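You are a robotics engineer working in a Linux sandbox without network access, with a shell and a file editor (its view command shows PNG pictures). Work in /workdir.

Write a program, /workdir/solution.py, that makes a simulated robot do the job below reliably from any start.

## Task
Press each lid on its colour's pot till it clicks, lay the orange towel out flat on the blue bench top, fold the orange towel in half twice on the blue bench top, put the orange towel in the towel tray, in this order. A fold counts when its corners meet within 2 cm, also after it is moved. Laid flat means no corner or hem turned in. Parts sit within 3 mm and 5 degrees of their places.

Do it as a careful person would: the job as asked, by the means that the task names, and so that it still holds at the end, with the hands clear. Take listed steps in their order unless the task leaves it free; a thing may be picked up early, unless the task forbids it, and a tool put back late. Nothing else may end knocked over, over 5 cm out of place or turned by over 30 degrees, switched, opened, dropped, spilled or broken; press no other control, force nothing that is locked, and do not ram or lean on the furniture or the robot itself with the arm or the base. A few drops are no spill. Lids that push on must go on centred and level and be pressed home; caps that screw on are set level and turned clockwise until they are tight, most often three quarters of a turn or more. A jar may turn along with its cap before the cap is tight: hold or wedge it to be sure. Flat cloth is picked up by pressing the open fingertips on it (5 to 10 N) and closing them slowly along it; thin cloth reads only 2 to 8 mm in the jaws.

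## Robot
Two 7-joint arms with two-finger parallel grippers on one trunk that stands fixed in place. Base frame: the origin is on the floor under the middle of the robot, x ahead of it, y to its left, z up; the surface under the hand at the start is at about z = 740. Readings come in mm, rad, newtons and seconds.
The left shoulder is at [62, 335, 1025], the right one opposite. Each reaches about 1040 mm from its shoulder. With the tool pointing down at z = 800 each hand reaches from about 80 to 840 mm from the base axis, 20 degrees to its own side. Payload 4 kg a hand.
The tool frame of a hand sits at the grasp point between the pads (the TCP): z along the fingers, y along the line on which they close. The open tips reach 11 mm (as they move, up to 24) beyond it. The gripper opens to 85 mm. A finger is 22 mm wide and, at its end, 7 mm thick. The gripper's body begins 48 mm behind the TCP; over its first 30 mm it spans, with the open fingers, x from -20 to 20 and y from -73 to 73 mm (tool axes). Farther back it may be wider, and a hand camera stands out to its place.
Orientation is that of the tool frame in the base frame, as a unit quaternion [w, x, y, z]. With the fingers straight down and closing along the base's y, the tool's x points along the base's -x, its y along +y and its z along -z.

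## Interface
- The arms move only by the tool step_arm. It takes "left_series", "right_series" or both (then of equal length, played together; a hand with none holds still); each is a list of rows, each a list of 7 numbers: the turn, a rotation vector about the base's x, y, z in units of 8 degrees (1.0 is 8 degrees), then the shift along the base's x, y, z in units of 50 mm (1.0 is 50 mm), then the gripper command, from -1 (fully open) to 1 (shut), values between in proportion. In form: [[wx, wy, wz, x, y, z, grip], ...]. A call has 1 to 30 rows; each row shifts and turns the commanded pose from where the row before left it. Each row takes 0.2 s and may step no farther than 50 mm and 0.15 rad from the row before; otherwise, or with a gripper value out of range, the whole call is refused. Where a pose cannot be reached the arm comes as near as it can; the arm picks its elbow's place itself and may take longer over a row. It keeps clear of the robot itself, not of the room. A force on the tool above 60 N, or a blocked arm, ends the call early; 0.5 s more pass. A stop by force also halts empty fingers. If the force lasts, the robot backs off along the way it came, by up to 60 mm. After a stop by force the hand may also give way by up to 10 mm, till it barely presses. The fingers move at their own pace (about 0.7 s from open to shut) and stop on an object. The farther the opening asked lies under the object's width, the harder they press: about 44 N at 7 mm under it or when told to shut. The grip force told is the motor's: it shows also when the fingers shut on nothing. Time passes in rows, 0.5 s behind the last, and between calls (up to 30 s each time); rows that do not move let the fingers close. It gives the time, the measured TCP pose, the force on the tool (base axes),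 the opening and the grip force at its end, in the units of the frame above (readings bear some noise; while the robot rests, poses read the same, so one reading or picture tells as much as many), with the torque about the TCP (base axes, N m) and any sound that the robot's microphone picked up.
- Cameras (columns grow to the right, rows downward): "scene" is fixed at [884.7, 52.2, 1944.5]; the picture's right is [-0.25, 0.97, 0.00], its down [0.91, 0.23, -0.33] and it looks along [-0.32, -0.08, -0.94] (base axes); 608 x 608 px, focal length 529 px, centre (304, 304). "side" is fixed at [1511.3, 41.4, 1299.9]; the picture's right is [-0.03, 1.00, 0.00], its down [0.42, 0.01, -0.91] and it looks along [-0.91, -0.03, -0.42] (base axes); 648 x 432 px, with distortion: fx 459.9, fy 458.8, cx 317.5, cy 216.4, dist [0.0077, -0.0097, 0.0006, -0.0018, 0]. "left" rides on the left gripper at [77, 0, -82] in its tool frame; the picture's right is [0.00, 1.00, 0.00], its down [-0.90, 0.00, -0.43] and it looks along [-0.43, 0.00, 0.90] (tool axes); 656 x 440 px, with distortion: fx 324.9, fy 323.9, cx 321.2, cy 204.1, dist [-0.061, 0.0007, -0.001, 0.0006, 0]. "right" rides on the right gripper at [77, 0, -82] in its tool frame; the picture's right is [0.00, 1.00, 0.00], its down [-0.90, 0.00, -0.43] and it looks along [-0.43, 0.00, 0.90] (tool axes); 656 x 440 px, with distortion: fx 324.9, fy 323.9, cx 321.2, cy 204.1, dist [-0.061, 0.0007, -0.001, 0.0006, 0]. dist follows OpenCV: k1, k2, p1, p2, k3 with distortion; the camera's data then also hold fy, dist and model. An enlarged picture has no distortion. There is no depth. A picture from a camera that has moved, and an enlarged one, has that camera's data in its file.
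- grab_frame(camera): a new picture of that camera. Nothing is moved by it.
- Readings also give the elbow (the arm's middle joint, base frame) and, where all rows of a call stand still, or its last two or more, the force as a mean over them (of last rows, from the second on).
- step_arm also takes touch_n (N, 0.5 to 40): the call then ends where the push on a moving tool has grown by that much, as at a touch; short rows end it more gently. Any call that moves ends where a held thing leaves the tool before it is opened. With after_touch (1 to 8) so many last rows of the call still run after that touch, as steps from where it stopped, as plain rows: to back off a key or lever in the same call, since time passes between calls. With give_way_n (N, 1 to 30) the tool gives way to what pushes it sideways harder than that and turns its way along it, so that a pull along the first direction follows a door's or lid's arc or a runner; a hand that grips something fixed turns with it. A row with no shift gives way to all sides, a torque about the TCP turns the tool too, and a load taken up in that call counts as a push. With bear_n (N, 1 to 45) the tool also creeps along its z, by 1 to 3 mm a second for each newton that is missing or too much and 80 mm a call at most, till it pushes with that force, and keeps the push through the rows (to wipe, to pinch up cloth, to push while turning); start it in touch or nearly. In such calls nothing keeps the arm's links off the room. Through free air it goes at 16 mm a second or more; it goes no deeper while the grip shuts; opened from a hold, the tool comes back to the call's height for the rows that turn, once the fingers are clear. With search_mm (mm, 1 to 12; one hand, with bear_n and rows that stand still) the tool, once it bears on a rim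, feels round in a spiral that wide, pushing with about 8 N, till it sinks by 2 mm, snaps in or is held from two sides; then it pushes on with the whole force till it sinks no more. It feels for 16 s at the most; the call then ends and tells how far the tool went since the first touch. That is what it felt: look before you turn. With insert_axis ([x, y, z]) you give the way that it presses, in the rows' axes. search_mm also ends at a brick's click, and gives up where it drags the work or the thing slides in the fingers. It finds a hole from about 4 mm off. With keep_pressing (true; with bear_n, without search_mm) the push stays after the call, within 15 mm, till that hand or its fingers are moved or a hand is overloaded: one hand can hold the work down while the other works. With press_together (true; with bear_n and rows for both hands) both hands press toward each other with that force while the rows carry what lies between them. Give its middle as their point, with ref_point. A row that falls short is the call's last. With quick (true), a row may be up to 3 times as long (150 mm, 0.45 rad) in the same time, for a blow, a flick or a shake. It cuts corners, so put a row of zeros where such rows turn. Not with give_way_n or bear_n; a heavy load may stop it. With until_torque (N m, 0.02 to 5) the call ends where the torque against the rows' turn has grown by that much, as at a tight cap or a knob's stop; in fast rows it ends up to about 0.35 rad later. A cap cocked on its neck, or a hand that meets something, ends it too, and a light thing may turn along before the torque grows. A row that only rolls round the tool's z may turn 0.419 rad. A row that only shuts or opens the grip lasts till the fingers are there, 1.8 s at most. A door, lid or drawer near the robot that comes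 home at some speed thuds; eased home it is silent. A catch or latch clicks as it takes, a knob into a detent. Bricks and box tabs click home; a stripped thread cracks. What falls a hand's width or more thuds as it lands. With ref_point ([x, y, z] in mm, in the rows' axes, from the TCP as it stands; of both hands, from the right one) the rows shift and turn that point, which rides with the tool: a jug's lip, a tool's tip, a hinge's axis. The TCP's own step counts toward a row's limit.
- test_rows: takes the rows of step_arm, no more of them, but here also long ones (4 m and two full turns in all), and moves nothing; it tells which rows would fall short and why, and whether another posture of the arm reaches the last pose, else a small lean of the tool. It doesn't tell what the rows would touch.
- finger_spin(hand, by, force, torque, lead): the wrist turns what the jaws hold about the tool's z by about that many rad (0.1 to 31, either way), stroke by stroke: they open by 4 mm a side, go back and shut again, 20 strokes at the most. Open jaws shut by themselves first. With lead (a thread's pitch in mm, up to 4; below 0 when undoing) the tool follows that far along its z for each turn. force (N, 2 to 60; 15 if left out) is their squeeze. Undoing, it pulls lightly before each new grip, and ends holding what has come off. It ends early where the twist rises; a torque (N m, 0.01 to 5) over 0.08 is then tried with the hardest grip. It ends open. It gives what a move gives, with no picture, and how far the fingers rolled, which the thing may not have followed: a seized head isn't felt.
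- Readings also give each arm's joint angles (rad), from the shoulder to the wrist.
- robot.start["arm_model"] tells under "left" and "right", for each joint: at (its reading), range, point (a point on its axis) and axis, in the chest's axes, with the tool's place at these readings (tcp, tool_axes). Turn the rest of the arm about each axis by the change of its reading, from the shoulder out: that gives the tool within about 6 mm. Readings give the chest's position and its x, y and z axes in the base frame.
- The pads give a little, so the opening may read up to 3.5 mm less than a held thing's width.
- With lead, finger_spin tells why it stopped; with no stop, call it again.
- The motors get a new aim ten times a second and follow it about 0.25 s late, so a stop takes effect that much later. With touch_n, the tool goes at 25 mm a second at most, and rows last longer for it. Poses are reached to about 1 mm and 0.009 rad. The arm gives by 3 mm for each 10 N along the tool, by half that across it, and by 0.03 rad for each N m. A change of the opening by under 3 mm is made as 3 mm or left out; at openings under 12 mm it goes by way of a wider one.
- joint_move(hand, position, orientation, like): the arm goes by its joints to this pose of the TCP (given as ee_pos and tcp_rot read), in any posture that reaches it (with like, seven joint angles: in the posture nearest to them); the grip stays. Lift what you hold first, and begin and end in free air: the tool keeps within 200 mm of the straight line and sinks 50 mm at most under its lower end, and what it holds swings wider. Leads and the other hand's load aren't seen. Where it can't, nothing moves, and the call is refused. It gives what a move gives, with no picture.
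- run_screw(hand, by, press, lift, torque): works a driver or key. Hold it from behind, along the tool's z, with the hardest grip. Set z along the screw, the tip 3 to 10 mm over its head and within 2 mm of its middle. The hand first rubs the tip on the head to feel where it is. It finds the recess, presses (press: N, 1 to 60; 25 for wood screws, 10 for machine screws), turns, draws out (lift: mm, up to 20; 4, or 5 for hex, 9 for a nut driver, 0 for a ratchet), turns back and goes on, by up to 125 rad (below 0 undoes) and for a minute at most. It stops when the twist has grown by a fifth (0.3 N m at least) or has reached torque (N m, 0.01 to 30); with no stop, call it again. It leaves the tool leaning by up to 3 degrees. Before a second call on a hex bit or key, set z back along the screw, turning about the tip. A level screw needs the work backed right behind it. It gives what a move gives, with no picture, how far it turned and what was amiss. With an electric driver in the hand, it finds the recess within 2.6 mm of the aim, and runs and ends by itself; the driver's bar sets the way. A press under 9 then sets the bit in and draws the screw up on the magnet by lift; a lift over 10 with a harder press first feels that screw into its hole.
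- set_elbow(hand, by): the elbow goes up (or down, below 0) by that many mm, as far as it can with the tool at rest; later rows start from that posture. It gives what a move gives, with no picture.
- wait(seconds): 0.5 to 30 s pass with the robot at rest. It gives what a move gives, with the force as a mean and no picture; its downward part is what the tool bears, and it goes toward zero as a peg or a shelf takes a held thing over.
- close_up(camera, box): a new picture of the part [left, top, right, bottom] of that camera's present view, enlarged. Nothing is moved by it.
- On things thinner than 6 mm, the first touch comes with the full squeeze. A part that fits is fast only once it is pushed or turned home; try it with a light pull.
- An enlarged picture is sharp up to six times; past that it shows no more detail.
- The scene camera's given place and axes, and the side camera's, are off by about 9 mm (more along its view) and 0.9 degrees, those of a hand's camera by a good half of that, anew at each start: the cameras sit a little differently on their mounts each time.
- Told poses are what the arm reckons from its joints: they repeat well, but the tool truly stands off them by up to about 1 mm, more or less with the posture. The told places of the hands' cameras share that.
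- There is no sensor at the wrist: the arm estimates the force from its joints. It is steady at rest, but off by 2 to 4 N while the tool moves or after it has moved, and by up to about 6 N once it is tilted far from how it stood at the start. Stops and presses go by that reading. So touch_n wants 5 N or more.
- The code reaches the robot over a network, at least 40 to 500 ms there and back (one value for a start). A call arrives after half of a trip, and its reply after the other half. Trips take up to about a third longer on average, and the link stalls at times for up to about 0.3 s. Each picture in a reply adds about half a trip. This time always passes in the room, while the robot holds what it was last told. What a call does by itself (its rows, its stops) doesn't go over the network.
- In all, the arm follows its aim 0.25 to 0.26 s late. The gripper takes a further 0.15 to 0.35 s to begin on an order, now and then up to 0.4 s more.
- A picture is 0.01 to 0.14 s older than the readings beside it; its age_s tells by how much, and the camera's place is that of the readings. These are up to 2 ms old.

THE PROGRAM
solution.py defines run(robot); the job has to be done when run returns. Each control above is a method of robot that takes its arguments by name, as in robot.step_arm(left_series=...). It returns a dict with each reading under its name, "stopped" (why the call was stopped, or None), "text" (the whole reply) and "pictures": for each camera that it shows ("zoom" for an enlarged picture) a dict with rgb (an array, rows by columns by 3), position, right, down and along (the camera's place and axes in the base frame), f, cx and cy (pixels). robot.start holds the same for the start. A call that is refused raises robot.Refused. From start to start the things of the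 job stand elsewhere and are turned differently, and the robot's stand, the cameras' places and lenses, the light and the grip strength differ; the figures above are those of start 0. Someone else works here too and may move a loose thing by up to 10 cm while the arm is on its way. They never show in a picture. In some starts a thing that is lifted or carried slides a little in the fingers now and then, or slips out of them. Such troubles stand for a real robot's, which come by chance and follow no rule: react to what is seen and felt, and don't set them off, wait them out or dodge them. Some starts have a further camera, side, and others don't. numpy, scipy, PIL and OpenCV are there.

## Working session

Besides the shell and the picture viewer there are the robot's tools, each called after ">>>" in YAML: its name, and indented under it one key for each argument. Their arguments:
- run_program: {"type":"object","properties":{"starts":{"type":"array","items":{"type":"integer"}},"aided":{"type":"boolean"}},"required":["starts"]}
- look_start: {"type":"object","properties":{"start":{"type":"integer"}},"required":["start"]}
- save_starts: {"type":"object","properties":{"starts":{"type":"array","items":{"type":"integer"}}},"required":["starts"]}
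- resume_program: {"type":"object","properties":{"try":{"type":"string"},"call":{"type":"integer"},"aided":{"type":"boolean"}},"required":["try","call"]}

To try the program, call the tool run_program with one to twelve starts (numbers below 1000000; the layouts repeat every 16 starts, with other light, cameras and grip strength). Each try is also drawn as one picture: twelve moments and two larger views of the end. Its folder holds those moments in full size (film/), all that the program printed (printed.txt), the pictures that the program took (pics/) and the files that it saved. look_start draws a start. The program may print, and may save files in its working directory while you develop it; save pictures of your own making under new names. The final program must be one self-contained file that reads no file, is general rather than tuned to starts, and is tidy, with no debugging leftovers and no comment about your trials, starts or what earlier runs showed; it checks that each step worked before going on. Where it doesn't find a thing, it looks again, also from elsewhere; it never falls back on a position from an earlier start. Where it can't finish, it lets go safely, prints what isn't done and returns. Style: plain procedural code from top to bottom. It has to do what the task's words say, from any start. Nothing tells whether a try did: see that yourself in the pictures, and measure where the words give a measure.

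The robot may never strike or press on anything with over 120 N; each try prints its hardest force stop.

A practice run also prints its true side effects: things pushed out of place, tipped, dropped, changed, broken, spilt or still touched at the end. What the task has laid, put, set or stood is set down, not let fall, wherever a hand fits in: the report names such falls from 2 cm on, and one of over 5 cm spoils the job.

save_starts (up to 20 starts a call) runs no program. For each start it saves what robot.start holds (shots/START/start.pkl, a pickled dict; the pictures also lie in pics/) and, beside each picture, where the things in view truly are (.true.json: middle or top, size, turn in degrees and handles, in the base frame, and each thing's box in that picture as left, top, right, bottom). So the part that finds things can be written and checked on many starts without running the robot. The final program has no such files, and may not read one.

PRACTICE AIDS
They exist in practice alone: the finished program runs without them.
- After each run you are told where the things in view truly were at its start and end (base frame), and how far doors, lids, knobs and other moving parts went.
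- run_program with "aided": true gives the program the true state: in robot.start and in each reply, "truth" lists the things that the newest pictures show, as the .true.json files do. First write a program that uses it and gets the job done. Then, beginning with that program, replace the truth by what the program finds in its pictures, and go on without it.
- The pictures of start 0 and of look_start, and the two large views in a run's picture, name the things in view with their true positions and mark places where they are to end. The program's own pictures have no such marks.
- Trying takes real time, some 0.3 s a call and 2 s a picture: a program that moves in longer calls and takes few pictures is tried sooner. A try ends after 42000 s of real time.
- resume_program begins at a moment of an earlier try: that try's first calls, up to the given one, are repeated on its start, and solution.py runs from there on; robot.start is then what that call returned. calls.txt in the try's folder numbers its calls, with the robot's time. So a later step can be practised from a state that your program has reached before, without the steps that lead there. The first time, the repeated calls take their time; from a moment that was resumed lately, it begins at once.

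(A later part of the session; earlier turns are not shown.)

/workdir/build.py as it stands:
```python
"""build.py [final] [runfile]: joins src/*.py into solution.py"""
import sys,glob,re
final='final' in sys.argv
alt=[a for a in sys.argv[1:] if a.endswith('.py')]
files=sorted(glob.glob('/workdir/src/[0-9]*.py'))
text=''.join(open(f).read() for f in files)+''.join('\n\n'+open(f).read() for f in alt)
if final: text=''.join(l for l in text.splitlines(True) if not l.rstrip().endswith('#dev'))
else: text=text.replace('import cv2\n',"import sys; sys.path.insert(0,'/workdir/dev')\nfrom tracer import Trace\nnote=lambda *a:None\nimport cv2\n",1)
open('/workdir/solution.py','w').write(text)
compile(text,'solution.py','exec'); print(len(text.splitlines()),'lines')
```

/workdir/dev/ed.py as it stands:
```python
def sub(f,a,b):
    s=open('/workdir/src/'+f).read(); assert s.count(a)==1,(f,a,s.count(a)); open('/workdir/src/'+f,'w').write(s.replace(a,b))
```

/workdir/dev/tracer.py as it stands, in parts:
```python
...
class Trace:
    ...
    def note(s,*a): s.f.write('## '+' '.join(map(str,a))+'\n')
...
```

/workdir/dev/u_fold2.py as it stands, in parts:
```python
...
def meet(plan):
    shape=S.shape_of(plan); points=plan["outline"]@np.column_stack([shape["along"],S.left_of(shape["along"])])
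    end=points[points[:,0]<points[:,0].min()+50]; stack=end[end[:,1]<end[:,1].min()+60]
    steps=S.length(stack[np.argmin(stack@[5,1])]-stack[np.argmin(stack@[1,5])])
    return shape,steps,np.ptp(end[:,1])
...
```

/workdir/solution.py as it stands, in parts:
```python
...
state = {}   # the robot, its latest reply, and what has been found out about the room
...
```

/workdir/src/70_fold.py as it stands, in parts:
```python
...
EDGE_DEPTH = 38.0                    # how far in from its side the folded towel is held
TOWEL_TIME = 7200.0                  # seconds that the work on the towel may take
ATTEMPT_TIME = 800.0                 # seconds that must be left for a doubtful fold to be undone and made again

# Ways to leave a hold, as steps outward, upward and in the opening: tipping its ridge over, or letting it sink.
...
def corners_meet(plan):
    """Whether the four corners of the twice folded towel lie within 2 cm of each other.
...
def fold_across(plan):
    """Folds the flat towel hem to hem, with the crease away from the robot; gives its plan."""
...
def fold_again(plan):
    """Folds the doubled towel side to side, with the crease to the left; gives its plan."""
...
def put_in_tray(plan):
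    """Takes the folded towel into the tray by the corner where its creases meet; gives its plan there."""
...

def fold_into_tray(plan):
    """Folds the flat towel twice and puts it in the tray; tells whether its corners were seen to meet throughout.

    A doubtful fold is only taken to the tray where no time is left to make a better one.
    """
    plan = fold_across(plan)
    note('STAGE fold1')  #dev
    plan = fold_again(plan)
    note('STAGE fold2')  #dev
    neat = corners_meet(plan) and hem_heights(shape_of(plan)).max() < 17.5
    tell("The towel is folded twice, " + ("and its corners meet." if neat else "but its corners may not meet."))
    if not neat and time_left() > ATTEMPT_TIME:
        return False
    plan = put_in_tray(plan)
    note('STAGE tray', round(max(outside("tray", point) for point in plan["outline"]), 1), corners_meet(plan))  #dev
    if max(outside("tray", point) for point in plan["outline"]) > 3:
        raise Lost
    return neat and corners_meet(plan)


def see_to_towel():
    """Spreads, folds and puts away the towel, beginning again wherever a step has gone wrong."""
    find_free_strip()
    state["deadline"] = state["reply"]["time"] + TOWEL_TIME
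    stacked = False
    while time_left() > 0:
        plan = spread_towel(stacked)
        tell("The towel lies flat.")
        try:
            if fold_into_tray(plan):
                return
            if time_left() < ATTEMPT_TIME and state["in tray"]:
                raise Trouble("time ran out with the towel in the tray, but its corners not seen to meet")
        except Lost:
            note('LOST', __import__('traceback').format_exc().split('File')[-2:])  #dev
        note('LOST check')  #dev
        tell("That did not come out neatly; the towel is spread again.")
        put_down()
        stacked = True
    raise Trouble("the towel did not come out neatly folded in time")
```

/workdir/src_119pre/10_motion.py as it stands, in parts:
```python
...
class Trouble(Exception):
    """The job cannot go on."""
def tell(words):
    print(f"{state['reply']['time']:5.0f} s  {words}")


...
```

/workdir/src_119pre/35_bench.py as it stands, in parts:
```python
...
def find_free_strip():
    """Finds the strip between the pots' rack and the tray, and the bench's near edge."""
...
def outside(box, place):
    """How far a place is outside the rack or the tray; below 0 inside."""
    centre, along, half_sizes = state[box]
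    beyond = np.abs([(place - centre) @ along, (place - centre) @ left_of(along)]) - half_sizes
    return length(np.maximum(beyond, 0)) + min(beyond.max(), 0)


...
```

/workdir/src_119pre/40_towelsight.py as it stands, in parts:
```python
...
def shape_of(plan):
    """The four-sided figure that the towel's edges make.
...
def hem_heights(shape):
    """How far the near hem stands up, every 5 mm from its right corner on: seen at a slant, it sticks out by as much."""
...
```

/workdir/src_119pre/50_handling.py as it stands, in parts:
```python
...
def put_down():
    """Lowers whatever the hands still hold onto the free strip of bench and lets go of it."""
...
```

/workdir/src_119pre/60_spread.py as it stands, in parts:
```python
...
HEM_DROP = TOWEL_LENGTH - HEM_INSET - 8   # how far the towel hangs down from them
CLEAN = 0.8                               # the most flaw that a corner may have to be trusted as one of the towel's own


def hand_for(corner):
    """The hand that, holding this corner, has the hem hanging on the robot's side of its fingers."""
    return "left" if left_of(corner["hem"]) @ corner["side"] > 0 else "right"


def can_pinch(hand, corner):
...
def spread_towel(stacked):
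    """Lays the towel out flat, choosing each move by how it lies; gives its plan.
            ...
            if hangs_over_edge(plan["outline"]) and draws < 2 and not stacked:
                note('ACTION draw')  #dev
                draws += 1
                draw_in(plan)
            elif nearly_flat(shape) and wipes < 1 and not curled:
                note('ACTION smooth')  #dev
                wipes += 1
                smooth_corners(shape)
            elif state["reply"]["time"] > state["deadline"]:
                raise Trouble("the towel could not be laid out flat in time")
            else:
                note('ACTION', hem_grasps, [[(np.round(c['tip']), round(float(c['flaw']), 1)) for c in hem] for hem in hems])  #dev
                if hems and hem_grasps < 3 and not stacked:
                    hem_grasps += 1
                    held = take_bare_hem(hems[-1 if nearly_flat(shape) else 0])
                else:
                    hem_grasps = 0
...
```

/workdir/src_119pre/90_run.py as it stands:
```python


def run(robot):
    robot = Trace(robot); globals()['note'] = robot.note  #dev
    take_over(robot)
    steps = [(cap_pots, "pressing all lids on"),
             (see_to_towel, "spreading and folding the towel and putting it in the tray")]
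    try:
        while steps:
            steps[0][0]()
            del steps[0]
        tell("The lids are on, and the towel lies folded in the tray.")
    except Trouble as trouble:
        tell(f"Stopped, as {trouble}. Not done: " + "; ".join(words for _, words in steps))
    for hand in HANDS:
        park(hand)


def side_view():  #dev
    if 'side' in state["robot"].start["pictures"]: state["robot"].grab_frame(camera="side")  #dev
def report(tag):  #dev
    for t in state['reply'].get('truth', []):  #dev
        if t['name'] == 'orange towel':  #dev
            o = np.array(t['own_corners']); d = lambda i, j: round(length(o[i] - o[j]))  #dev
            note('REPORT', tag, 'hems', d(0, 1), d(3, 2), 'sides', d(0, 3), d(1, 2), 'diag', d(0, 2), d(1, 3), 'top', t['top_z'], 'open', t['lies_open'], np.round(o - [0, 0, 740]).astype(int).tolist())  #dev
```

```bash
cd /workdir; python3 - <<'E'
import sys; sys.path.insert(0,'dev')
from ed import sub
f='70_fold.py'
sub(f,'''TOWEL_TIME = 7200.0                  # seconds that the work on the towel may take
ATTEMPT_TIME = 800.0                 # seconds that must be left for a doubtful fold to be undone and made again
''','''ATTEMPT_TIME = 800.0                 # seconds that must be left for a doubtful fold to be undone and made again
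''')
s=open('src/'+f).read()
s=s[:s.index('def fold_into_tray')]+'''def fold_into_tray(plan):
    """Folds the flat towel twice and puts it in the tray; a doubtful fold goes there only if it is too late for another."""
    plan = fold_across(plan)
    note('STAGE fold1')  #dev
    plan = fold_again(plan)
    note('STAGE fold2')  #dev
    neat = corners_meet(plan) and hem_heights(shape_of(plan)).max() < 17.5
    tell("The towel is folded twice, " + ("and its corners meet." if neat else "but its corners may not meet."))
    if not neat and time_left() > ATTEMPT_TIME:
        raise Lost
    plan = put_in_tray(plan)
    inside = max(outside("tray", point) for point in plan["outline"]) < 3
    note('STAGE tray', round(max(outside("tray", point) for point in plan["outline"]), 1), corners_meet(plan))  #dev
    if neat and inside and corners_meet(plan):
        return
    if time_left() > ATTEMPT_TIME:
        raise Lost
    raise Trouble("the towel was taken to the tray but not seen to lie neatly, and no time is left to fold it again")


def see_to_towel():
    """Spreads, folds and puts away the towel, beginning again wherever a step has gone wrong."""
    find_free_strip()
    state["deadline"] = state["reply"]["time"] + TOWEL_TIME
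    stacked = False
    while time_left() > 0:
        plan = spread_towel(stacked)
        tell("The towel lies flat.")
        note('STAGE flat')  #dev
        try:
            fold_into_tray(plan)
            return
        except Lost:
            note('LOST', __import__('traceback').format_exc().split('File')[-2:])  #dev
            tell("That did not come out neatly; the towel is spread again.")
            put_down()
            stacked = True
    raise Trouble("the towel did not come out neatly folded in time")
'''
open('src/'+f,'w').write(s)
f='60_spread.py'
sub(f,'''trusted as one of the towel's own

''','''trusted as one of the towel's own
TOWEL_TIME = 7200.0                       # seconds that the work on the towel may take


def time_left():
    return state["deadline"] - state["reply"]["time"]

''')
sub(f,'''elif state["reply"]["time"] > state["deadline"]:''','''elif time_left() < 0:''')
sub('90_run.py','"spreading and folding the towel and putting it in the tray"','"getting the towel neatly folded into the tray"')
E
cat src/30_lids.py; cat dev/tracer.py | head -60; cat dev/expC.py | head -30
```

```text
# ---------------------------------------------------------------- pots and lids

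PAINTS = {"red": (1, 10, 0.42), "yellow": (50, 12, 0.55), "green": (110, 30, 0.35), "purple": (270, 28, 0.35)}
POT_TOP, PAINT_RADIUS = BENCH + 46, 17.9
LID_MIDDLE, LID_RADIUS = BENCH + 9, 24.5
LID_SINK = 6.2   # a lid that has come down this far from its pot's top sits over the rim all round
POT_SIDE_SPOTS = [(480, -420), (720, -420), (420, -620), (650, -620), (450, -220), (720, -220)]


def discs(view, colour, z, radius, tolerance, strength=1.0):
    """Centres of the round patches of a colour, at least that strong, that would have about that radius at the level z."""
    hue, spread, saturation = PAINTS[colour]
    mask = tinted(view["hsv"], hue, spread, strength * saturation).astype(np.uint8)
    centres = []
    for outline in outlines(cv2.morphologyEx(mask, cv2.MORPH_OPEN, np.ones((3, 3))), 120):
        centre, size, scatter = fit_circle(on_level(view, outline, z))
        if abs(size / radius - 1) < tolerance and scatter < 0.055 * radius:
            centres.append(centre)
    return centres


def ring(place, radius, z):
    return [np.append(place + radius * heading(angle), z) for angle in range(0, 360, 15)]


def open_pots(view, colour, strength=1.0):
    """Centres of the patches of paint of a colour; the white rim round them tells them from lids."""
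    def saturation(centre, radius):
        return np.median(sample(view, view["hsv"][..., 1], ring(centre, radius, POT_TOP)))

    return [centre for centre in discs(view, colour, POT_TOP, PAINT_RADIUS, 0.13, strength)
            if saturation(centre, PAINT_RADIUS + 3) < 0.62 * saturation(centre, 5)]


def lid_at(view, colour, place):
    """Whether a lid's colour shows all round a place on the bench."""
    return sample(view, tinted(view["hsv"], *PAINTS[colour][:2], 0.2), ring(place, 17, BENCH + 12)).mean() > 0.8


def nearest(places, to, within):
    close = [place for place in places if length(place - to) < within]
    return min(close, key=lambda place: length(place - to)) if close else None


def note_lids(view):
    """Remembers the lids that lie on the bench in this view, also where glare makes them pale; gives those seen."""
    def is_pot(centre):
        in_line = on_level(view, to_pixels(view, [*centre, LID_MIDDLE]), POT_TOP)[0]
        return any(length(centre - pot) < 45 or length(in_line - pot) < 25 for pot in state["pots"].values())

    seen = {}
    for colour in PAINTS:
        for strength in (1.0, 0.7, 0.45):
            for centre in discs(view, colour, LID_MIDDLE, LID_RADIUS + 0.7, 0.09, strength):
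                if not is_pot(centre):
                    seen.setdefault(colour, centre)
    state["lids"].update(seen)
    return seen


def find_pots():
    pots = state["pots"]
    for turn, strength in ((0, 1.0), (70, 0.75), (-70, 0.55)):
        for spot in POT_SIDE_SPOTS:
            view = look("right", spot, POT_TOP, 420, turn)
            for colour in PAINTS:
                for centre in open_pots(view, colour, strength):
                    pots.setdefault(colour, centre)
            if len(pots) == len(PAINTS):
                return
    raise Trouble("not all pots were found")


def calibrate(hand, viewpoints):
    """Finds how a hand's camera sits on its mount by looking at the open pots from several sides.

    The right hand also measures where the pots stand; the left one takes their places as given.
    """
    colours = list(PAINTS)
    pots = np.array([state["pots"][colour] for colour in colours])
    sightings = []
    for count, (offset, distance, turn) in enumerate(viewpoints, 1):
        view = look(hand, pots.mean(0) + offset, POT_TOP, distance, turn)
        for index, colour in enumerate(colours):
            centre = nearest(open_pots(view, colour), pots[index], 35)
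            if centre is not None:
                sightings.append((index, view, np.append(centre, POT_TOP) - view["place"]))
        if count >= 5 and len(sightings) >= 16:
            break
    if len(sightings) < 6:
        raise Trouble(f"the {hand} camera does not see the pots")

    def misfit(guess):
        misses = [guess[:3] / 20, guess[3:6] * 40, guess[6:] * (0.001 if hand == "right" else 10)]
        for index, view, ray in sightings:
            place = view["place"] + view["tool"] @ guess[:3]
            ray = Rotation.from_rotvec(view["tool"] @ guess[3:6]).apply(ray)
            hit = place + ray * (POT_TOP - place[2]) / ray[2]
            misses.append(hit[:2] - pots[index] - guess[6:].reshape(-1, 2)[index])
        return np.concatenate(misses)

    best = least_squares(misfit, np.zeros(6 + pots.size), x_scale="jac", loss="soft_l1").x
    note('calib', hand, len(sightings), np.round(best[:3], 1), np.round(np.degrees(best[3:6]), 2), 'rms', misfit(best)[14:].std().round(2), np.round(pots + best[6:].reshape(-1, 2), 1).tolist())  #dev
    mount[hand] = best[:6]
    state["pots"] = dict(zip(colours, pots + best[6:].reshape(-1, 2)))


def survey():
    state.update(pots={}, lids={})
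    find_pots()
    calibrate("right", [((0, -70), 190, -90), ((0, 40), 260, -80), ((0, 0), 380, 0), ((0, -40), 230, 90),
                        ((0, 70), 190, 80), ((70, 0), 220, 40), ((-70, 0), 220, -40)])
    for spot in POT_SIDE_SPOTS[:2]:
        note_lids(look("right", spot, BENCH, 430))
    park("right")
    move({"right": shifted(aim["right"], [-100, -60, 0])})
    calibrate("left", [((0, 0), 330, 0), ((0, 20), 230, -50), ((0, 0), 280, 60), ((-40, 30), 200, 10),
                       ((60, 30), 260, -20), ((0, 60), 300, 30), ((-60, 0), 320, -60)])
    park("left")


def find_lid(colour):
    """Looks round until the lid is seen on the bench: where it lay last, then all over this side."""
    spots = [state["lids"].pop(colour)] if colour in state["lids"] else []
    for turn in (0, 70, -70):
        for spot in spots + POT_SIDE_SPOTS:
            if colour in note_lids(look("right", spot, BENCH, 430, turn)):
                return
    raise Trouble(f"the {colour} lid was not found")


def lid_grip(colour):
    """The pose that takes a lid by its rim with the most room for the fingers.

    A far lid is reached by leaning about the closing line, which keeps it level between the pads.
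    """
    lid = state["lids"][colour]
    pots = np.array(list(state["pots"].values()))
    middle, along = pots.mean(0), np.linalg.svd(pots - pots.mean(0))[2][0]
    rack = [(middle + along * way, 32, 42) for way in np.arange(-140, 141, 20)]
    others = [(place, LID_RADIUS, 42) for name, place in state["lids"].items() if name != colour]
    obstacles = rack + others + [(pot, LID_RADIUS + 8, 68) for pot in pots]
    choices = []
    for turn in range(-90, 91, 10):
        yaw = bearing("right", lid) + 180 + turn
        closing, across = heading(yaw + 90), heading(yaw + 180)
        room = min(length(np.maximum(np.abs([(place - lid) @ closing, (place - lid) @ across]) - [span, 11], 0))
                   - radius for place, radius, span in obstacles)
        for lean in range(0, 46, 3):
            at = pose(lid, BENCH + 2.5 + 11 * np.sin(np.radians(lean)), yaw, 64, lean * across)
            at[:3] -= tool_axes(at)[:, 2] * tip_reach(2 * LID_RADIUS)
            if within_reach("right", at) and within_reach("right", shifted(at, [0, 0, 90])):
                choices.append((min(room, 15) - 0.3 * lean - 0.02 * abs(turn), at))
                break
    if not choices:
        raise Trouble(f"the {colour} lid is out of reach")
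    return max(choices, key=lambda choice: choice[0])[1]


def holds_lid():
    return abs(reading("right", "gripper_width") - 2 * LID_RADIUS + 1) < 4


def pick_lid(colour):
    """Takes a lid off the bench; gives the pose it was taken in, or None."""
    if colour not in state["lids"]:
        find_lid(colour)
    for _ in range(4):
        expected = state["lids"][colour]
        travel("right", shifted(lid_grip(colour), [0, 0, 90], OPEN))
        if colour not in note_lids(snap("right")):
            if not any(colour in note_lids(look("right", expected, BENCH, 240, turn)) for turn in (60, -60)):
                find_lid(colour)
        if length(state["lids"][colour] - expected) > 15:
            continue
        grip = lid_grip(colour)
        note('lid', colour, np.round(state['lids'][colour], 1), np.round(grip, 1))  #dev
        travel("right", shifted(grip, [0, 0, 24]), height=grip[2] + 70)
        if lid_at(snap("right"), colour, state["lids"][colour]):
            break
    else:
        return None
    move({"right": grip}, step=5, touch_n=7)
    if reading("right", "ee_pos")[2] < grip[2] + 4:
        set_opening(["right"], 0)
        if holds_lid():
            return grip
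        set_opening(["right"], grip[6])
    move({"right": shifted(aim["right"], [0, 0, 90])})
    return None


def bring_lid(colour, grip):
    """Carries the held lid over its pot; gives the pose that has it level with the pot's top, or None."""
    lid, pot = state["lids"][colour], state["pots"][colour]
    turn = wrap(bearing("right", pot) - bearing("right", lid))
    spin = Rotation.from_euler("z", turn, degrees=True).as_matrix()[:2, :2]
    seat = pose(pot + spin @ (grip[:2] - lid), grip[2] + POT_TOP - BENCH, grip[5] + turn, 0, spin @ grip[3:5])
    lifted = shifted(aim["right"], [0, 0, POT_TOP - BENCH + 12])
    if not (move({"right": lifted}, {"right": shifted(seat, [*(45 * heading(seat[5])), 14])}, step=30) and holds_lid()):
        return None
    seen = nearest(open_pots(snap("right"), colour), pot, 120)
    note('pot', colour, np.round(pot, 1), seen)  #dev
    if seen is not None and length(seen - pot) > 3:
        seat = shifted(seat, seen - pot)
        state["pots"][colour] = seen
    seat = shifted(seat, inject(colour))  #dev
    arrived = move({"right": shifted(seat, [0, 0, 12])}, {"right": shifted(seat, [0, 0, 3])}, step=15)
    return seat if arrived and holds_lid() else None


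def seat_lid(seat):
    """Lowers the lid onto its pot, and feels round on the rim if need be; tells whether it sank over the rim."""
    if move({"right": shifted(seat, [0, 0, -13])}, step=2, touch_n=6):
        return False
    deep_enough = max(seat[2], aim["right"][2] - 0.5) - LID_SINK
    if aim["right"][2] > deep_enough and not state["clicked"]:
        move({"right": aim["right"], "rows": 2}, bear_n=10, search_mm=4, insert_axis=[0, 0, -1])
    note('seated', round(seat[2] - aim['right'][2], 1), np.round(aim['right'][:2] - seat[:2], 1))  #dev
    return state["clicked"] or (aim["right"][2] < deep_enough and length(aim["right"][:2] - seat[:2]) < 6)


def put_lid_back(grip):
    above, near, down = ({"right": shifted(grip, [0, 0, rise], 0)} for rise in (POT_TOP - BENCH + 16, 18, -3))
    move({"right": shifted(aim["right"], [0, 0, 20])}, above, near, step=25)
    move(down, step=3, touch_n=6)


def press_lid_home(colour):
    """Presses the middle of a seated lid with the shut fingertips, harder and harder; tells whether it clicked."""
    pot = state["pots"][colour]
    on_top = pose(pot, POT_TOP + 5 + tip_reach(0), bearing("right", pot) + 180, 0)
    if not travel("right", shifted(on_top, [0, 0, 30]), height=on_top[2] + 30):
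        return False
    set_opening(["right"], 0)
    move({"right": shifted(on_top, [0, 0, 8])}, step=15)
    move({"right": shifted(on_top, [0, 0, -3])}, step=3, touch_n=6)
    for _ in range(10):
        if state["clicked"] or reading("right", "ft_force")[2] > 47:
            break
        if not move({"right": shifted(aim["right"], [0, 0, -3])}, step=1.5):
            break
    move({"right": shifted(on_top, [0, 0, 60])})
    return state["clicked"]


def cap_pot(colour):
    """Puts a lid on its pot and presses it till it clicks; a lid that does not seat is set down and taken afresh."""
    for _ in range(6):
        grip = pick_lid(colour)
        if grip is None:
            continue
        seat = bring_lid(colour, grip)
        state["clicked"] = False
        seated = seat is not None and seat_lid(seat)
        if not seated and holds_lid():
            put_lid_back(grip)
        set_opening(["right"], grip[6])
        move({"right": shifted(aim["right"], [0, 0, 45 if seated else 90])})
        if seated and (state["clicked"] or press_lid_home(colour) or press_lid_home(colour)):
            del state["lids"][colour]
            tell(f"The {colour} lid has clicked onto its pot.")
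            return
    raise Trouble(f"the {colour} lid did not click onto its pot")


def cap_pots():
    survey()
    for colour in PAINTS:
        cap_pot(colour)
    park("right")
def inject(colour):  #dev
    if not state.get('inject') or colour in state.setdefault('injected', []): return [0, 0]  #dev
    state['injected'].append(colour); way = state['inject'] * heading(np.random.default_rng().uniform(0, 360)); note('inject', np.round(way, 1)); return way  #dev
"""Development wrapper: writes each call, its reply and the truth to trace.txt; keeps pictures with their state."""
import numpy as np, time, pickle, sys, builtins, cv2
class Trace:
    def __init__(s,robot):
        s.r=robot; s.start=robot.start; s.Refused=robot.Refused; s.f=open('trace.txt','w',buffering=1); s.n=0; s.t0=time.time(); s.state=robot.start
    def note(s,*a): s.f.write('## '+' '.join(map(str,a))+'\n')
    def __getattr__(s,name):
        def call(**kw):
            try: r=getattr(s.r,name)(**kw)
            except s.Refused as e:
                s.f.write(f'REFUSED {name} {e}\n'); raise
            s.n+=1
            opts={k:(len(v) if k.endswith('series') else v) for k,v in kw.items() if k not in('like','orientation')}
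            fr=sys._getframe(1); who=[]
            while fr and fr.f_code.co_name!='run' and len(who)<4: who.append(fr.f_code.co_name); fr=fr.f_back
            line=f"{s.n} {name[:4]} {'<'.join(w for w in who if w not in('move','<genexpr>'))} {' '.join(f'{k[:5]}={v}' for k,v in opts.items())}"
            if 'time' in r:
                s.state=r
                line+=f" t={r['time']} real={time.time()-s.t0:.0f}"
                for h in('left','right'):
                    if h+'_series' in kw or kw.get('hand')==h: line+=f"\n     {h[0]} {r[h+'_ee_pos']} F={r[h+'_ft_force']} w={r[h+'_gripper_width']} g={r[h+'_grasp_force']} q={np.round(r[h+'_joint angles'],1).tolist()}"
                ex=[l for l in r['text'].split('\n') if not l.startswith(('time','left_','right_','chest')) and 'joints allow' not in l and not l.startswith('stops so far')]
                if ex: line+='\n     !! '+' | '.join(ex)
                for t in r.get('truth',[]):
                    if t['name']=='orange towel':
                        x=f"\n     towel {np.round(t['own_corners']).astype(int).tolist()} open={t['lies_open']} top={t['top_z']}"
                        if x!=getattr(s,'__dict__').get('lt'): line+=x; s.lt=x
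                    elif 'lid' in t['name']:
                        x=(t['centre'],t['tilt'])
                        if x!=s.__dict__.get(t['name']): line+=f"\n     {t['name']} {x}"; s.__dict__[t['name']]=x
            elif name=='test_rows': line+=' '+r['text']
            for c,p in r['pictures'].items():
                q={k:v for k,v in p.items() if k!='rgb'}; q['jpg']=cv2.imencode('.png',p['rgb'])[1]
                pickle.dump(dict(mount=dict(sys._getframe(1).f_globals.get('mount',{})),cam=q,camera=kw.get('camera'),who=who,truth=r.get('truth'),state={k:v for k,v in s.state.items() if k not in('pictures','text')}),open(f'shot_{s.n:03d}.pkl','wb'))
            s.f.write(line+'\n')
            return r
        return call
def load(f):
    d=pickle.load(open(f,'rb')); d['cam']['rgb']=cv2.imdecode(d['cam'].pop('jpg'),1); return d
TOWEL_TIME = 300
TWO_HEMS = 0
ENDS = 440
def own():
    for t in state['reply'].get('truth', []):
        if t['name'] == 'orange towel': state['own'] = np.array(t['own_corners']) - [0, 0, 740]
    return state['own']
_move=move
def move(*a,**k):
    if state['reply']['time']>state.get('deadline',1e9)-TOWEL_TIME+ENDS+45 or (state['reply']['time']>state.get('deadline',1e9)+10 and 'names' not in state):
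        state['deadline']=1e9; raise Trouble('hard stop')
    r=_move(*a,**k); own(); return r
_fa=fold_across
def fold_across(plan):
    top=set(np.argsort(own()[:,0])[:2]); plan=_fa(plan); o=own()
    R=set(np.argsort(o[:,1])[:2]); state['names']=dict(T=(R&top).pop(),B=(R-top).pop(),t=(top-R).pop(),b=({0,1,2,3}-R-top).pop())
    zl('fold1'); return plan
def zl(*tag):
    o=own(); n=state['names']
    note('Z',*tag,'|',np.round([*(o[n['t']]-o[n['b']]),*(o[n['b']]-[*fingertips('right')[:2],0]),*(o[n['T']]-o[n['B']]),thickness('right'),thickness('left')],1).tolist())
def gen(holds, corner, way, h, dz=0, ds=0, dx=0, dy=0, angle=0):
    span=holds['left'][0]-holds['right'][0]
    short=span-np.sqrt(span**2-dz**2-dy**2)
    off={'left':np.array([ds+dx-short,way+dy/2]),'right':np.array([dx,way-dy/2])}
    hh={'left':h+max(dz,0)*0.7+min(dz,0)*0.3,'right':h-max(dz,0)*0.3-min(dz,0)*0.7}
    places={k:corner+turned(v+off[k],angle) for k,v in holds.items()}
    return kept_apart(places, lambda hand, lean: holding(hand, places[hand], hh[hand], -SIDE[hand]*heading(angle), lean))
BASE=FOLD_PATH[0]
SOFT=((-148,264),(-103,238),(-63,216),(-13,172))
VAR={'base':(BASE,{}),
```

```bash
cd /workdir; cat > dev/expD.py <<'E'
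TOWEL_TIME = 320
ATTEMPT_TIME = 1e6
_move=move
def move(*a,**k):
    if state['reply']['time']>state.get('deadline',1e9)+130:
        state['deadline']=1e9; raise Trouble('hard stop')
    return _move(*a,**k)
_hh=hem_heights
_pit=put_in_tray
def put_in_tray(plan):
    plan=_pit(plan)
    return plan
_fa=fold_again
def fold_again(plan):
    plan=_fa(plan)
    if not corners_meet(plan): hem_heights(shape_of(plan))
    return plan
E
python3 build.py final && python3 -m pyflakes solution.py; python3 build.py dev/expD.py; python3 -c "
import importlib.util as u; s=u.spec_from_file_location('s','solution.py'); m=u.module_from_spec(s); s.loader.exec_module(m); print(m.TOWEL_TIME,m.EDGE_DEPTH)"
```

```text
1699 lines
1784 lines
320 38.0
python3.13: No module named pyflakes
```

>>> run_program:
  starts: [240,241,242,243,245,247,248,249,252,254,255,256]
  aided: true

```text
start 240: the program ran to its end; ended at 659 s after 305 calls; force stops 0; side effects: none; picture: runs/119_start240/film.png
truly, at the start (base frame, mm): red pot lid middle [600.0, -494.0, 746.0], turned -144.0 degrees; yellow pot lid middle [489.0, -548.0, 746.0], turned -126.0 degrees; green pot lid middle [332.0, -488.0, 746.0], turned 11.0 degrees; purple pot lid middle [433.0, -651.0, 746.0], turned 5.0 degrees; orange towel middle [563.0, -28.0, 757.0], its own corners [[536.0, -58.0, 741.0], [634.0, -135.0, 743.0], [642.0, -44.0, 741.0], [527.0, 131.0, 741.0]], 31% lying open; blue bench top top [680.0, -100.0, 740.0], turned -90.0 degrees; tray top [636.0, 304.0, 744.0], turned -97.0 degrees; towel tray middle [636.0, 304.0, 757.0], turned -97.0 degrees
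truly, at the end (base frame, mm): red pot lid middle [406.0, -400.0, 783.0], turned -139.0 degrees; yellow pot lid middle [482.0, -400.0, 783.0], turned -108.0 degrees; green pot lid middle [558.0, -400.0, 783.0], turned 32.0 degrees; purple pot lid middle [634.0, -400.0, 783.0], turned 39.0 degrees; orange towel middle [637.0, 331.0, 750.0], its own corners [[518.0, 288.0, 750.0], [519.0, 292.0, 746.0], [520.0, 295.0, 745.0], [518.0, 293.0, 752.0]], 25% lying open; blue bench top top [680.0, -100.0, 740.0], turned -90.0 degrees; tray top [636.0, 304.0, 744.0], turned -97.0 degrees; towel tray middle [636.0, 304.0, 757.0], turned -97.0 degrees
  132 s  The red lid has clicked onto its pot.
  169 s  The yellow lid has clicked onto its pot.
  207 s  The green lid has clicked onto its pot.
  250 s  The purple lid has clicked onto its pot.
  474 s  The towel lies flat.
  602 s  The towel is folded twice, and its corners meet.
  654 s  The lids are on, and the towel lies folded in the tray.

start 241: the program ran to its end; ended at 659 s after 314 calls; force stops 0; side effects: none; picture: runs/119_start241/film.png
truly, at the start (base frame, mm): red pot lid middle [498.0, -451.0, 746.0], turned -143.0 degrees; yellow pot lid middle [761.0, -437.0, 746.0], turned 164.0 degrees; green pot lid middle [372.0, -310.0, 746.0], turned 126.0 degrees; purple pot lid middle [460.0, -353.0, 746.0], turned -104.0 degrees; orange towel middle [543.0, 25.0, 758.0], its own corners [[528.0, -24.0, 741.0], [603.0, -65.0, 762.0], [643.0, 60.0, 741.0], [446.0, 154.0, 741.0]], 26% lying open; blue bench top top [680.0, 50.0, 740.0], turned -90.0 degrees; tray top [537.0, 434.0, 744.0], turned -109.0 degrees
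truly, at the end (base frame, mm): red pot lid middle [406.0, -250.0, 783.0], turned -113.0 degrees; yellow pot lid middle [482.0, -250.0, 783.0], turned -175.0 degrees; green pot lid middle [558.0, -250.0, 783.0], turned 130.0 degrees; purple pot lid middle [634.0, -250.0, 783.0], turned -93.0 degrees; orange towel middle [553.0, 447.0, 749.0], its own corners [[432.0, 411.0, 746.0], [439.0, 404.0, 746.0], [433.0, 411.0, 745.0], [428.0, 419.0, 751.0]], 25% lying open; blue bench top top [680.0, 50.0, 740.0], turned -90.0 degrees; tray top [537.0, 434.0, 744.0], turned -109.0 degrees; towel tray middle [537.0, 434.0, 757.0], turned -109.0 degrees
  130 s  The red lid has clicked onto its pot.
  173 s  The yellow lid has clicked onto its pot.
  208 s  The green lid has clicked onto its pot.
  261 s  The purple lid has clicked onto its pot.
  469 s  The towel lies flat.
  601 s  The towel is folded twice, and its corners meet.
  654 s  Stopped, as the towel was taken to the tray but not seen to lie neatly, and no time is left to fold it again. Not done: getting the towel neatly folded into the tray

start 242: the program ran to its end; ended at 769 s after 347 calls; force stops 0; side effects: none; picture: runs/119_start242/film.png
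truly, at the start (base frame, mm): red pot lid middle [431.0, -436.0, 746.0], turned 5.0 degrees; yellow pot lid middle [819.0, -180.0, 746.0], turned 13.0 degrees; green pot lid middle [610.0, -366.0, 746.0], turned -86.0 degrees; purple pot lid middle [599.0, -488.0, 746.0], turned 81.0 degrees; orange towel middle [607.0, 52.0, 758.0], its own corners [[592.0, 24.0, 741.0], [704.0, -25.0, 754.0], [681.0, 61.0, 744.0], [508.0, 205.0, 741.0]], 30% lying open; blue bench top top [680.0, 50.0, 740.0], turned -90.0 degrees; tray top [601.0, 435.0, 744.0], turned -78.0 degrees; towel tray middle [601.0, 435.0, 757.0], turned -78.0 degrees
truly, at the end (base frame, mm): red pot lid middle [406.0, -250.0, 783.0], turned 34.0 degrees; yellow pot lid middle [482.0, -250.0, 783.0], turned 13.0 degrees; green pot lid middle [558.0, -250.0, 783.0], turned -70.0 degrees; purple pot lid middle [634.0, -250.0, 783.0], turned 106.0 degrees; orange towel middle [650.0, 156.0, 763.0], its own corners [[621.0, 130.0, 741.0], [723.0, 167.0, 741.0], [743.0, 161.0, 745.0], [568.0, 104.0, 741.0]], 19% lying open; blue bench top top [680.0, 50.0, 740.0], turned -90.0 degrees; tray top [601.0, 435.0, 744.0], turned -78.0 degrees; towel tray middle [601.0, 435.0, 757.0], turned -78.0 degrees
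  161 s  The red lid has clicked onto its pot.
  199 s  The yellow lid has clicked onto its pot.
  258 s  The green lid has clicked onto its pot.
  298 s  The purple lid has clicked onto its pot.
  662 s  The towel lies flat.
  753 s  That did not come out neatly; the towel is spread again.
  765 s  Stopped, as hard stop. Not done: getting the towel neatly folded into the tray

start 243: the program ran to its end; ended at 608 s after 300 calls; force stops 0; side effects: none; picture: runs/119_start243/film.png
truly, at the start (base frame, mm): red pot lid middle [631.0, -178.0, 746.0], turned 45.0 degrees; yellow pot lid middle [507.0, -486.0, 746.0], turned -10.0 degrees; green pot lid middle [360.0, -393.0, 746.0], turned 75.0 degrees; purple pot lid middle [351.0, -485.0, 746.0], turned -122.0 degrees; orange towel middle [548.0, 20.0, 758.0], its own corners [[542.0, 2.0, 741.0], [555.0, -84.0, 748.0], [647.0, -23.0, 767.0], [589.0, 148.0, 741.0]], 25% lying open; blue bench top top [580.0, 50.0, 740.0], turned -90.0 degrees; tray top [439.0, 381.0, 744.0], turned -79.0 degrees; towel tray middle [439.0, 381.0, 757.0], turned -79.0 degrees
truly, at the end (base frame, mm): red pot lid middle [306.0, -250.0, 783.0], turned 48.0 degrees; yellow pot lid middle [382.0, -250.0, 783.0], turned 23.0 degrees; green pot lid middle [458.0, -250.0, 783.0], turned 98.0 degrees; purple pot lid middle [534.0, -250.0, 783.0], turned -84.0 degrees; orange towel middle [562.0, -15.0, 747.0], its own corners [[506.0, -156.0, 750.0], [505.0, -191.0, 741.0], [438.0, 162.0, 741.0], [582.0, 196.0, 741.0]], 51% lying open; blue bench top top [580.0, 50.0, 740.0], turned -90.0 degrees; tray top [439.0, 381.0, 744.0], turned -79.0 degrees; towel tray middle [439.0, 381.0, 757.0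], turned -79.0 degrees
  142 s  The red lid has clicked onto its pot.
  173 s  The yellow lid has clicked onto its pot.
  204 s  The green lid has clicked onto its pot.
  237 s  The purple lid has clicked onto its pot.
  603 s  Stopped, as the towel could not be laid out flat in time. Not done: getting the towel neatly folded into the tray

start 245: the program ran to its end; ended at 600 s after 346 calls; force stops 0; side effects: none; picture: runs/119_start245/film.png
truly, at the start (base frame, mm): red pot lid middle [565.0, -431.0, 746.0], turned -174.0 degrees; yellow pot lid middle [342.0, -514.0, 746.0], turned -98.0 degrees; green pot lid middle [631.0, -531.0, 746.0], turned -125.0 degrees; purple pot lid middle [438.0, -500.0, 746.0], turned -137.0 degrees; orange towel middle [502.0, -14.0, 757.0], its own corners [[492.0, -43.0, 741.0], [533.0, -120.0, 751.0], [621.0, -6.0, 741.0], [462.0, 133.0, 741.0]], 28% lying open; blue bench top top [630.0, -50.0, 740.0], turned -90.0 degrees; tray top [523.0, 333.0, 744.0], turned -70.0 degrees; towel tray middle [523.0, 333.0, 757.0], turned -70.0 degrees
truly, at the end (base frame, mm): red pot lid middle [356.0, -350.0, 783.0], turned -165.0 degrees; yellow pot lid middle [432.0, -350.0, 783.0], turned -75.0 degrees; green pot lid middle [508.0, -350.0, 783.0], turned -106.0 degrees; purple pot lid middle [584.0, -350.0, 783.0], turned -115.0 degrees; orange towel middle [525.0, 362.0, 752.0], its own corners [[458.0, 262.0, 753.0], [469.0, 255.0, 749.0], [448.0, 260.0, 746.0], [449.0, 262.0, 754.0]], 24% lying open; blue bench top top [630.0, -50.0, 740.0], turned -90.0 degrees; tray top [523.0, 333.0, 744.0], turned -70.0 degrees; towel tray middle [523.0, 333.0, 757.0], turned -70.0 degrees
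  115 s  The red lid has clicked onto its pot.
  148 s  The yellow lid has clicked onto its pot.
  183 s  The green lid has clicked onto its pot.
  212 s  The purple lid has clicked onto its pot.
  403 s  The towel lies flat.
  516 s  The towel is folded twice, but its corners may not meet.
  596 s  Stopped, as the towel was taken to the tray but not seen to lie neatly, and no time is left to fold it again. Not done: getting the towel neatly folded into the tray

start 247: the program ran to its end; ended at 647 s after 334 calls; force stops 0; side effects: none; picture: runs/119_start247/film.png
truly, at the start (base frame, mm): red pot lid middle [575.0, -395.0, 746.0], turned -95.0 degrees; yellow pot lid middle [826.0, -334.0, 746.0], turned -10.0 degrees; green pot lid middle [630.0, -537.0, 746.0], turned 75.0 degrees; purple pot lid middle [419.0, -382.0, 746.0], turned 176.0 degrees; orange towel middle [576.0, 68.0, 756.0], its own corners [[563.0, 50.0, 741.0], [583.0, -34.0, 753.0], [650.0, 58.0, 741.0], [552.0, 213.0, 741.0]], 28% lying open; blue bench top top [680.0, 0.0, 740.0], turned -90.0 degrees; tray top [626.0, 357.0, 744.0], turned -102.0 degrees; towel tray middle [626.0, 357.0, 757.0], turned -102.0 degrees
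truly, at the end (base frame, mm): red pot lid middle [406.0, -300.0, 783.0], turned -83.0 degrees; yellow pot lid middle [482.0, -300.0, 783.0], turned -5.0 degrees; green pot lid middle [558.0, -300.0, 783.0], turned 100.0 degrees; purple pot lid middle [634.0, -300.0, 783.0], turned -173.0 degrees; orange towel middle [634.0, 383.0, 749.0], its own corners [[511.0, 358.0, 752.0], [514.0, 351.0, 747.0], [511.0, 357.0, 745.0], [509.0, 366.0, 755.0]], 26% lying open; blue bench top top [680.0, 0.0, 740.0], turned -90.0 degrees; tray top [626.0, 357.0, 744.0], turned -102.0 degrees; towel tray middle [626.0, 357.0, 757.0], turned -102.0 degrees
  132 s  The red lid has clicked onto its pot.
  166 s  The yellow lid has clicked onto its pot.
  197 s  The green lid has clicked onto its pot.
  249 s  The purple lid has clicked onto its pot.
  484 s  The towel lies flat.
  601 s  The towel is folded twice, and its corners meet.
  642 s  The lids are on, and the towel lies folded in the tray.

start 248: the program ran to its end; ended at 595 s after 343 calls; force stops 0; side effects: none; picture: runs/119_start248/film.png
truly, at the start (base frame, mm): red pot lid middle [741.0, -435.0, 746.0], turned 127.0 degrees; yellow pot lid middle [644.0, -541.0, 746.0], turned 89.0 degrees; green pot lid middle [291.0, -541.0, 746.0], turned 87.0 degrees; purple pot lid middle [446.0, -523.0, 746.0], turned 172.0 degrees; orange towel middle [520.0, -45.0, 757.0], its own corners [[506.0, -64.0, 741.0], [517.0, -148.0, 755.0], [611.0, -63.0, 741.0], [531.0, 110.0, 741.0]], 26% lying open; blue bench top top [580.0, -100.0, 740.0], turned -90.0 degrees; tray top [529.0, 254.0, 744.0], turned -66.0 degrees; towel tray middle [529.0, 254.0, 757.0], turned -66.0 degrees
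truly, at the end (base frame, mm): red pot lid middle [306.0, -400.0, 783.0], turned 120.0 degrees; yellow pot lid middle [382.0, -400.0, 783.0], turned 44.0 degrees; green pot lid middle [458.0, -400.0, 783.0], turned 119.0 degrees; purple pot lid middle [534.0, -400.0, 783.0], turned -169.0 degrees; orange towel middle [516.0, 276.0, 748.0], its own corners [[438.0, 178.0, 755.0], [440.0, 177.0, 747.0], [437.0, 178.0, 745.0], [430.0, 184.0, 752.0]], 26% lying open; blue bench top top [580.0, -100.0, 740.0], turned -90.0 degrees; tray top [529.0, 254.0, 744.0], turned -66.0 degrees; towel tray middle [529.0, 254.0, 757.0], turned -66.0 degrees
  117 s  The red lid has clicked onto its pot.
  184 s  The yellow lid has clicked onto its pot.
  221 s  The green lid has clicked onto its pot.
  245 s  The purple lid has clicked onto its pot.
  444 s  The towel lies flat.
  553 s  The towel is folded twice, but its corners may not meet.
  590 s  Stopped, as the towel was taken to the tray but not seen to lie neatly, and no time is left to fold it again. Not done: getting the towel neatly folded into the tray

start 249: the program ran to its end; ended at 705 s after 347 calls; force stops 0; side effects: none; picture: runs/119_start249/film.png
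truly, at the start (base frame, mm): red pot lid middle [569.0, -550.0, 746.0], turned 15.0 degrees; yellow pot lid middle [754.0, -382.0, 746.0], turned 174.0 degrees; green pot lid middle [708.0, -514.0, 746.0], turned -136.0 degrees; purple pot lid middle [472.0, -514.0, 746.0], turned 153.0 degrees; orange towel middle [623.0, -15.0, 758.0], its own corners [[634.0, -37.0, 741.0], [691.0, -106.0, 758.0], [699.0, -28.0, 741.0], [551.0, 97.0, 741.0]], 29% lying open; blue bench top top [680.0, -100.0, 740.0], turned -90.0 degrees; tray top [592.0, 329.0, 744.0], turned -95.0 degrees; towel tray middle [592.0, 329.0, 757.0], turned -95.0 degrees
truly, at the end (base frame, mm): red pot lid middle [406.0, -400.0, 783.0], turned 27.0 degrees; yellow pot lid middle [482.0, -400.0, 783.0], turned 170.0 degrees; green pot lid middle [558.0, -400.0, 783.0], turned -127.0 degrees; purple pot lid middle [634.0, -400.0, 783.0], turned 170.0 degrees; orange towel middle [633.0, 364.0, 754.0], its own corners [[550.0, 271.0, 745.0], [543.0, 277.0, 750.0], [551.0, 268.0, 745.0], [567.0, 263.0, 745.0]], 23% lying open; blue bench top top [680.0, -100.0, 740.0], turned -90.0 degrees; tray top [592.0, 329.0, 744.0], turned -95.0 degrees; towel tray middle [592.0, 329.0, 757.0], turned -95.0 degrees
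  122 s  The red lid has clicked onto its pot.
  157 s  The yellow lid has clicked onto its pot.
  194 s  The green lid has clicked onto its pot.
  228 s  The purple lid has clicked onto its pot.
  538 s  The towel lies flat.
  660 s  The towel is folded twice, but its corners may not meet.
  700 s  Stopped, as hard stop. Not done: getting the towel neatly folded into the tray

start 252: the program ran to its end; ended at 526 s after 311 calls; force stops 0; side effects: none; picture: runs/119_start252/film.png
truly, at the start (base frame, mm): red pot lid middle [489.0, -456.0, 746.0], turned -20.0 degrees; yellow pot lid middle [777.0, -409.0, 746.0], turned 74.0 degrees; green pot lid middle [696.0, -499.0, 746.0], turned 34.0 degrees; purple pot lid middle [593.0, -612.0, 746.0], turned -123.0 degrees; orange towel middle [624.0, -56.0, 758.0], its own corners [[622.0, -83.0, 741.0], [691.0, -140.0, 758.0], [723.0, -34.0, 741.0], [560.0, 68.0, 741.0]], 24% lying open; blue bench top top [730.0, -50.0, 740.0], turned -90.0 degrees; tray top [666.0, 261.0, 744.0], turned -96.0 degrees; towel tray middle [666.0, 261.0, 757.0], turned -96.0 degrees
truly, at the end (base frame, mm): red pot lid middle [456.0, -350.0, 783.0], turned 2.0 degrees; yellow pot lid middle [532.0, -350.0, 783.0], turned 78.0 degrees; green pot lid middle [608.0, -350.0, 783.0], turned 47.0 degrees; purple pot lid middle [684.0, -350.0, 783.0], turned -98.0 degrees; orange towel middle [673.0, 285.0, 750.0], its own corners [[562.0, 228.0, 746.0], [563.0, 226.0, 745.0], [561.0, 232.0, 745.0], [557.0, 237.0, 751.0]], 25% lying open; blue bench top top [730.0, -50.0, 740.0], turned -90.0 degrees; tray top [666.0, 261.0, 744.0], turned -96.0 degrees
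  108 s  The red lid has clicked onto its pot.
  138 s  The yellow lid has clicked onto its pot.
  166 s  The green lid has clicked onto its pot.
  194 s  The purple lid has clicked onto its pot.
  373 s  The towel lies flat.
  482 s  The towel is folded twice, and its corners meet.
  522 s  The lids are on, and the towel lies folded in the tray.

start 254: the program ran to its end; ended at 520 s after 302 calls; force stops 0; side effects: none; picture: runs/119_start254/film.png
truly, at the start (base frame, mm): red pot lid middle [565.0, -521.0, 746.0], turned -173.0 degrees; yellow pot lid middle [398.0, -493.0, 746.0], turned -15.0 degrees; green pot lid middle [355.0, -614.0, 746.0], turned 155.0 degrees; purple pot lid middle [645.0, -571.0, 746.0], turned 146.0 degrees; orange towel middle [525.0, -91.0, 759.0], its own corners [[505.0, -131.0, 741.0], [623.0, -162.0, 741.0], [588.0, -89.0, 741.0], [483.0, 75.0, 741.0]], 29% lying open; blue bench top top [630.0, -100.0, 740.0], turned -90.0 degrees; tray top [574.0, 279.0, 744.0], turned -103.0 degrees; towel tray middle [574.0, 279.0, 757.0], turned -103.0 degrees
truly, at the end (base frame, mm): red pot lid middle [356.0, -400.0, 783.0], turned -166.0 degrees; yellow pot lid middle [432.0, -400.0, 783.0], turned 0.0 degrees; green pot lid middle [508.0, -400.0, 783.0], turned -163.0 degrees; purple pot lid middle [584.0, -400.0, 783.0], turned 161.0 degrees; orange towel middle [578.0, 296.0, 751.0], its own corners [[465.0, 245.0, 745.0], [465.0, 250.0, 763.0], [464.0, 241.0, 750.0], [472.0, 235.0, 745.0]], 24% lying open; blue bench top top [630.0, -100.0, 740.0], turned -90.0 degrees; tray top [574.0, 279.0, 744.0], turned -103.0 degrees; towel tray middle [574.0, 279.0, 757.0], turned -103.0 degrees
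  103 s  The red lid has clicked onto its pot.
  128 s  The yellow lid has clicked onto its pot.
  157 s  The green lid has clicked onto its pot.
  183 s  The purple lid has clicked onto its pot.
  362 s  The towel lies flat.
  471 s  The towel is folded twice, but its corners may not meet.
  516 s  Stopped, as the towel was taken to the tray but not seen to lie neatly, and no time is left to fold it again. Not done: getting the towel neatly folded into the tray

start 255: the program ran to its end; ended at 518 s after 302 calls; force stops 0; side effects: none; picture: runs/119_start255/film.png
truly, at the start (base frame, mm): red pot lid middle [550.0, -444.0, 746.0], turned 176.0 degrees; yellow pot lid middle [780.0, -360.0, 746.0], turned -9.0 degrees; green pot lid middle [621.0, -565.0, 746.0], turned 50.0 degrees; purple pot lid middle [449.0, -507.0, 746.0], turned -26.0 degrees; orange towel middle [552.0, -63.0, 760.0], its own corners [[544.0, -91.0, 741.0], [605.0, -151.0, 746.0], [630.0, -51.0, 741.0], [457.0, 72.0, 741.0]], 28% lying open; blue bench top top [680.0, -50.0, 740.0], turned -90.0 degrees; tray top [598.0, 358.0, 744.0], turned -63.0 degrees; towel tray middle [598.0, 358.0, 757.0], turned -63.0 degrees
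truly, at the end (base frame, mm): red pot lid middle [406.0, -350.0, 783.0], turned -174.0 degrees; yellow pot lid middle [482.0, -350.0, 783.0], turned -8.0 degrees; green pot lid middle [558.0, -350.0, 783.0], turned 79.0 degrees; purple pot lid middle [634.0, -350.0, 783.0], turned -4.0 degrees; orange towel middle [598.0, 381.0, 749.0], its own corners [[534.0, 272.0, 751.0], [541.0, 271.0, 748.0], [535.0, 273.0, 747.0], [526.0, 276.0, 753.0]], 25% lying open; blue bench top top [680.0, -50.0, 740.0], turned -90.0 degrees; tray top [598.0, 358.0, 744.0], turned -63.0 degrees; towel tray middle [598.0, 358.0, 757.0], turned -63.0 degrees
  108 s  The red lid has clicked onto its pot.
  139 s  The yellow lid has clicked onto its pot.
  164 s  The green lid has clicked onto its pot.
  191 s  The purple lid has clicked onto its pot.
  369 s  The towel lies flat.
  476 s  The towel is folded twice, and its corners meet.
  514 s  The lids are on, and the towel lies folded in the tray.

start 256: the program ran to its end; ended at 689 s after 356 calls; force stops 0; side effects: none; picture: runs/119_start256/film.png
truly, at the start (base frame, mm): red pot lid middle [600.0, -494.0, 746.0], turned -144.0 degrees; yellow pot lid middle [489.0, -548.0, 746.0], turned -126.0 degrees; green pot lid middle [332.0, -488.0, 746.0], turned 11.0 degrees; purple pot lid middle [433.0, -651.0, 746.0], turned 5.0 degrees; orange towel middle [563.0, -28.0, 757.0], its own corners [[536.0, -58.0, 741.0], [634.0, -135.0, 743.0], [642.0, -44.0, 741.0], [527.0, 131.0, 741.0]], 31% lying open; blue bench top top [680.0, -100.0, 740.0], turned -90.0 degrees; tray top [636.0, 304.0, 744.0], turned -97.0 degrees; towel tray middle [636.0, 304.0, 757.0], turned -97.0 degrees
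truly, at the end (base frame, mm): red pot lid middle [406.0, -400.0, 783.0], turned -139.0 degrees; yellow pot lid middle [482.0, -400.0, 783.0], turned -108.0 degrees; green pot lid middle [558.0, -400.0, 783.0], turned 32.0 degrees; purple pot lid middle [634.0, -400.0, 783.0], turned 39.0 degrees; orange towel middle [443.0, -106.0, 746.0], its own corners [[346.0, -230.0, 741.0], [335.0, 23.0, 748.0], [338.0, 35.0, 741.0], [366.0, -256.0, 744.0]], 45% lying open; blue bench top top [680.0, -100.0, 740.0], turned -90.0 degrees; tray top [636.0, 304.0, 744.0], turned -97.0 degrees; towel tray middle [636.0, 304.0, 757.0], turned -97.0 degrees
  119 s  The red lid has clicked onto its pot.
  151 s  The yellow lid has clicked onto its pot.
  183 s  The green lid has clicked onto its pot.
  214 s  The purple lid has clicked onto its pot.
  510 s  The towel lies flat.
  680 s  Stopped, as hard stop. Not done: getting the towel neatly folded into the tray
```

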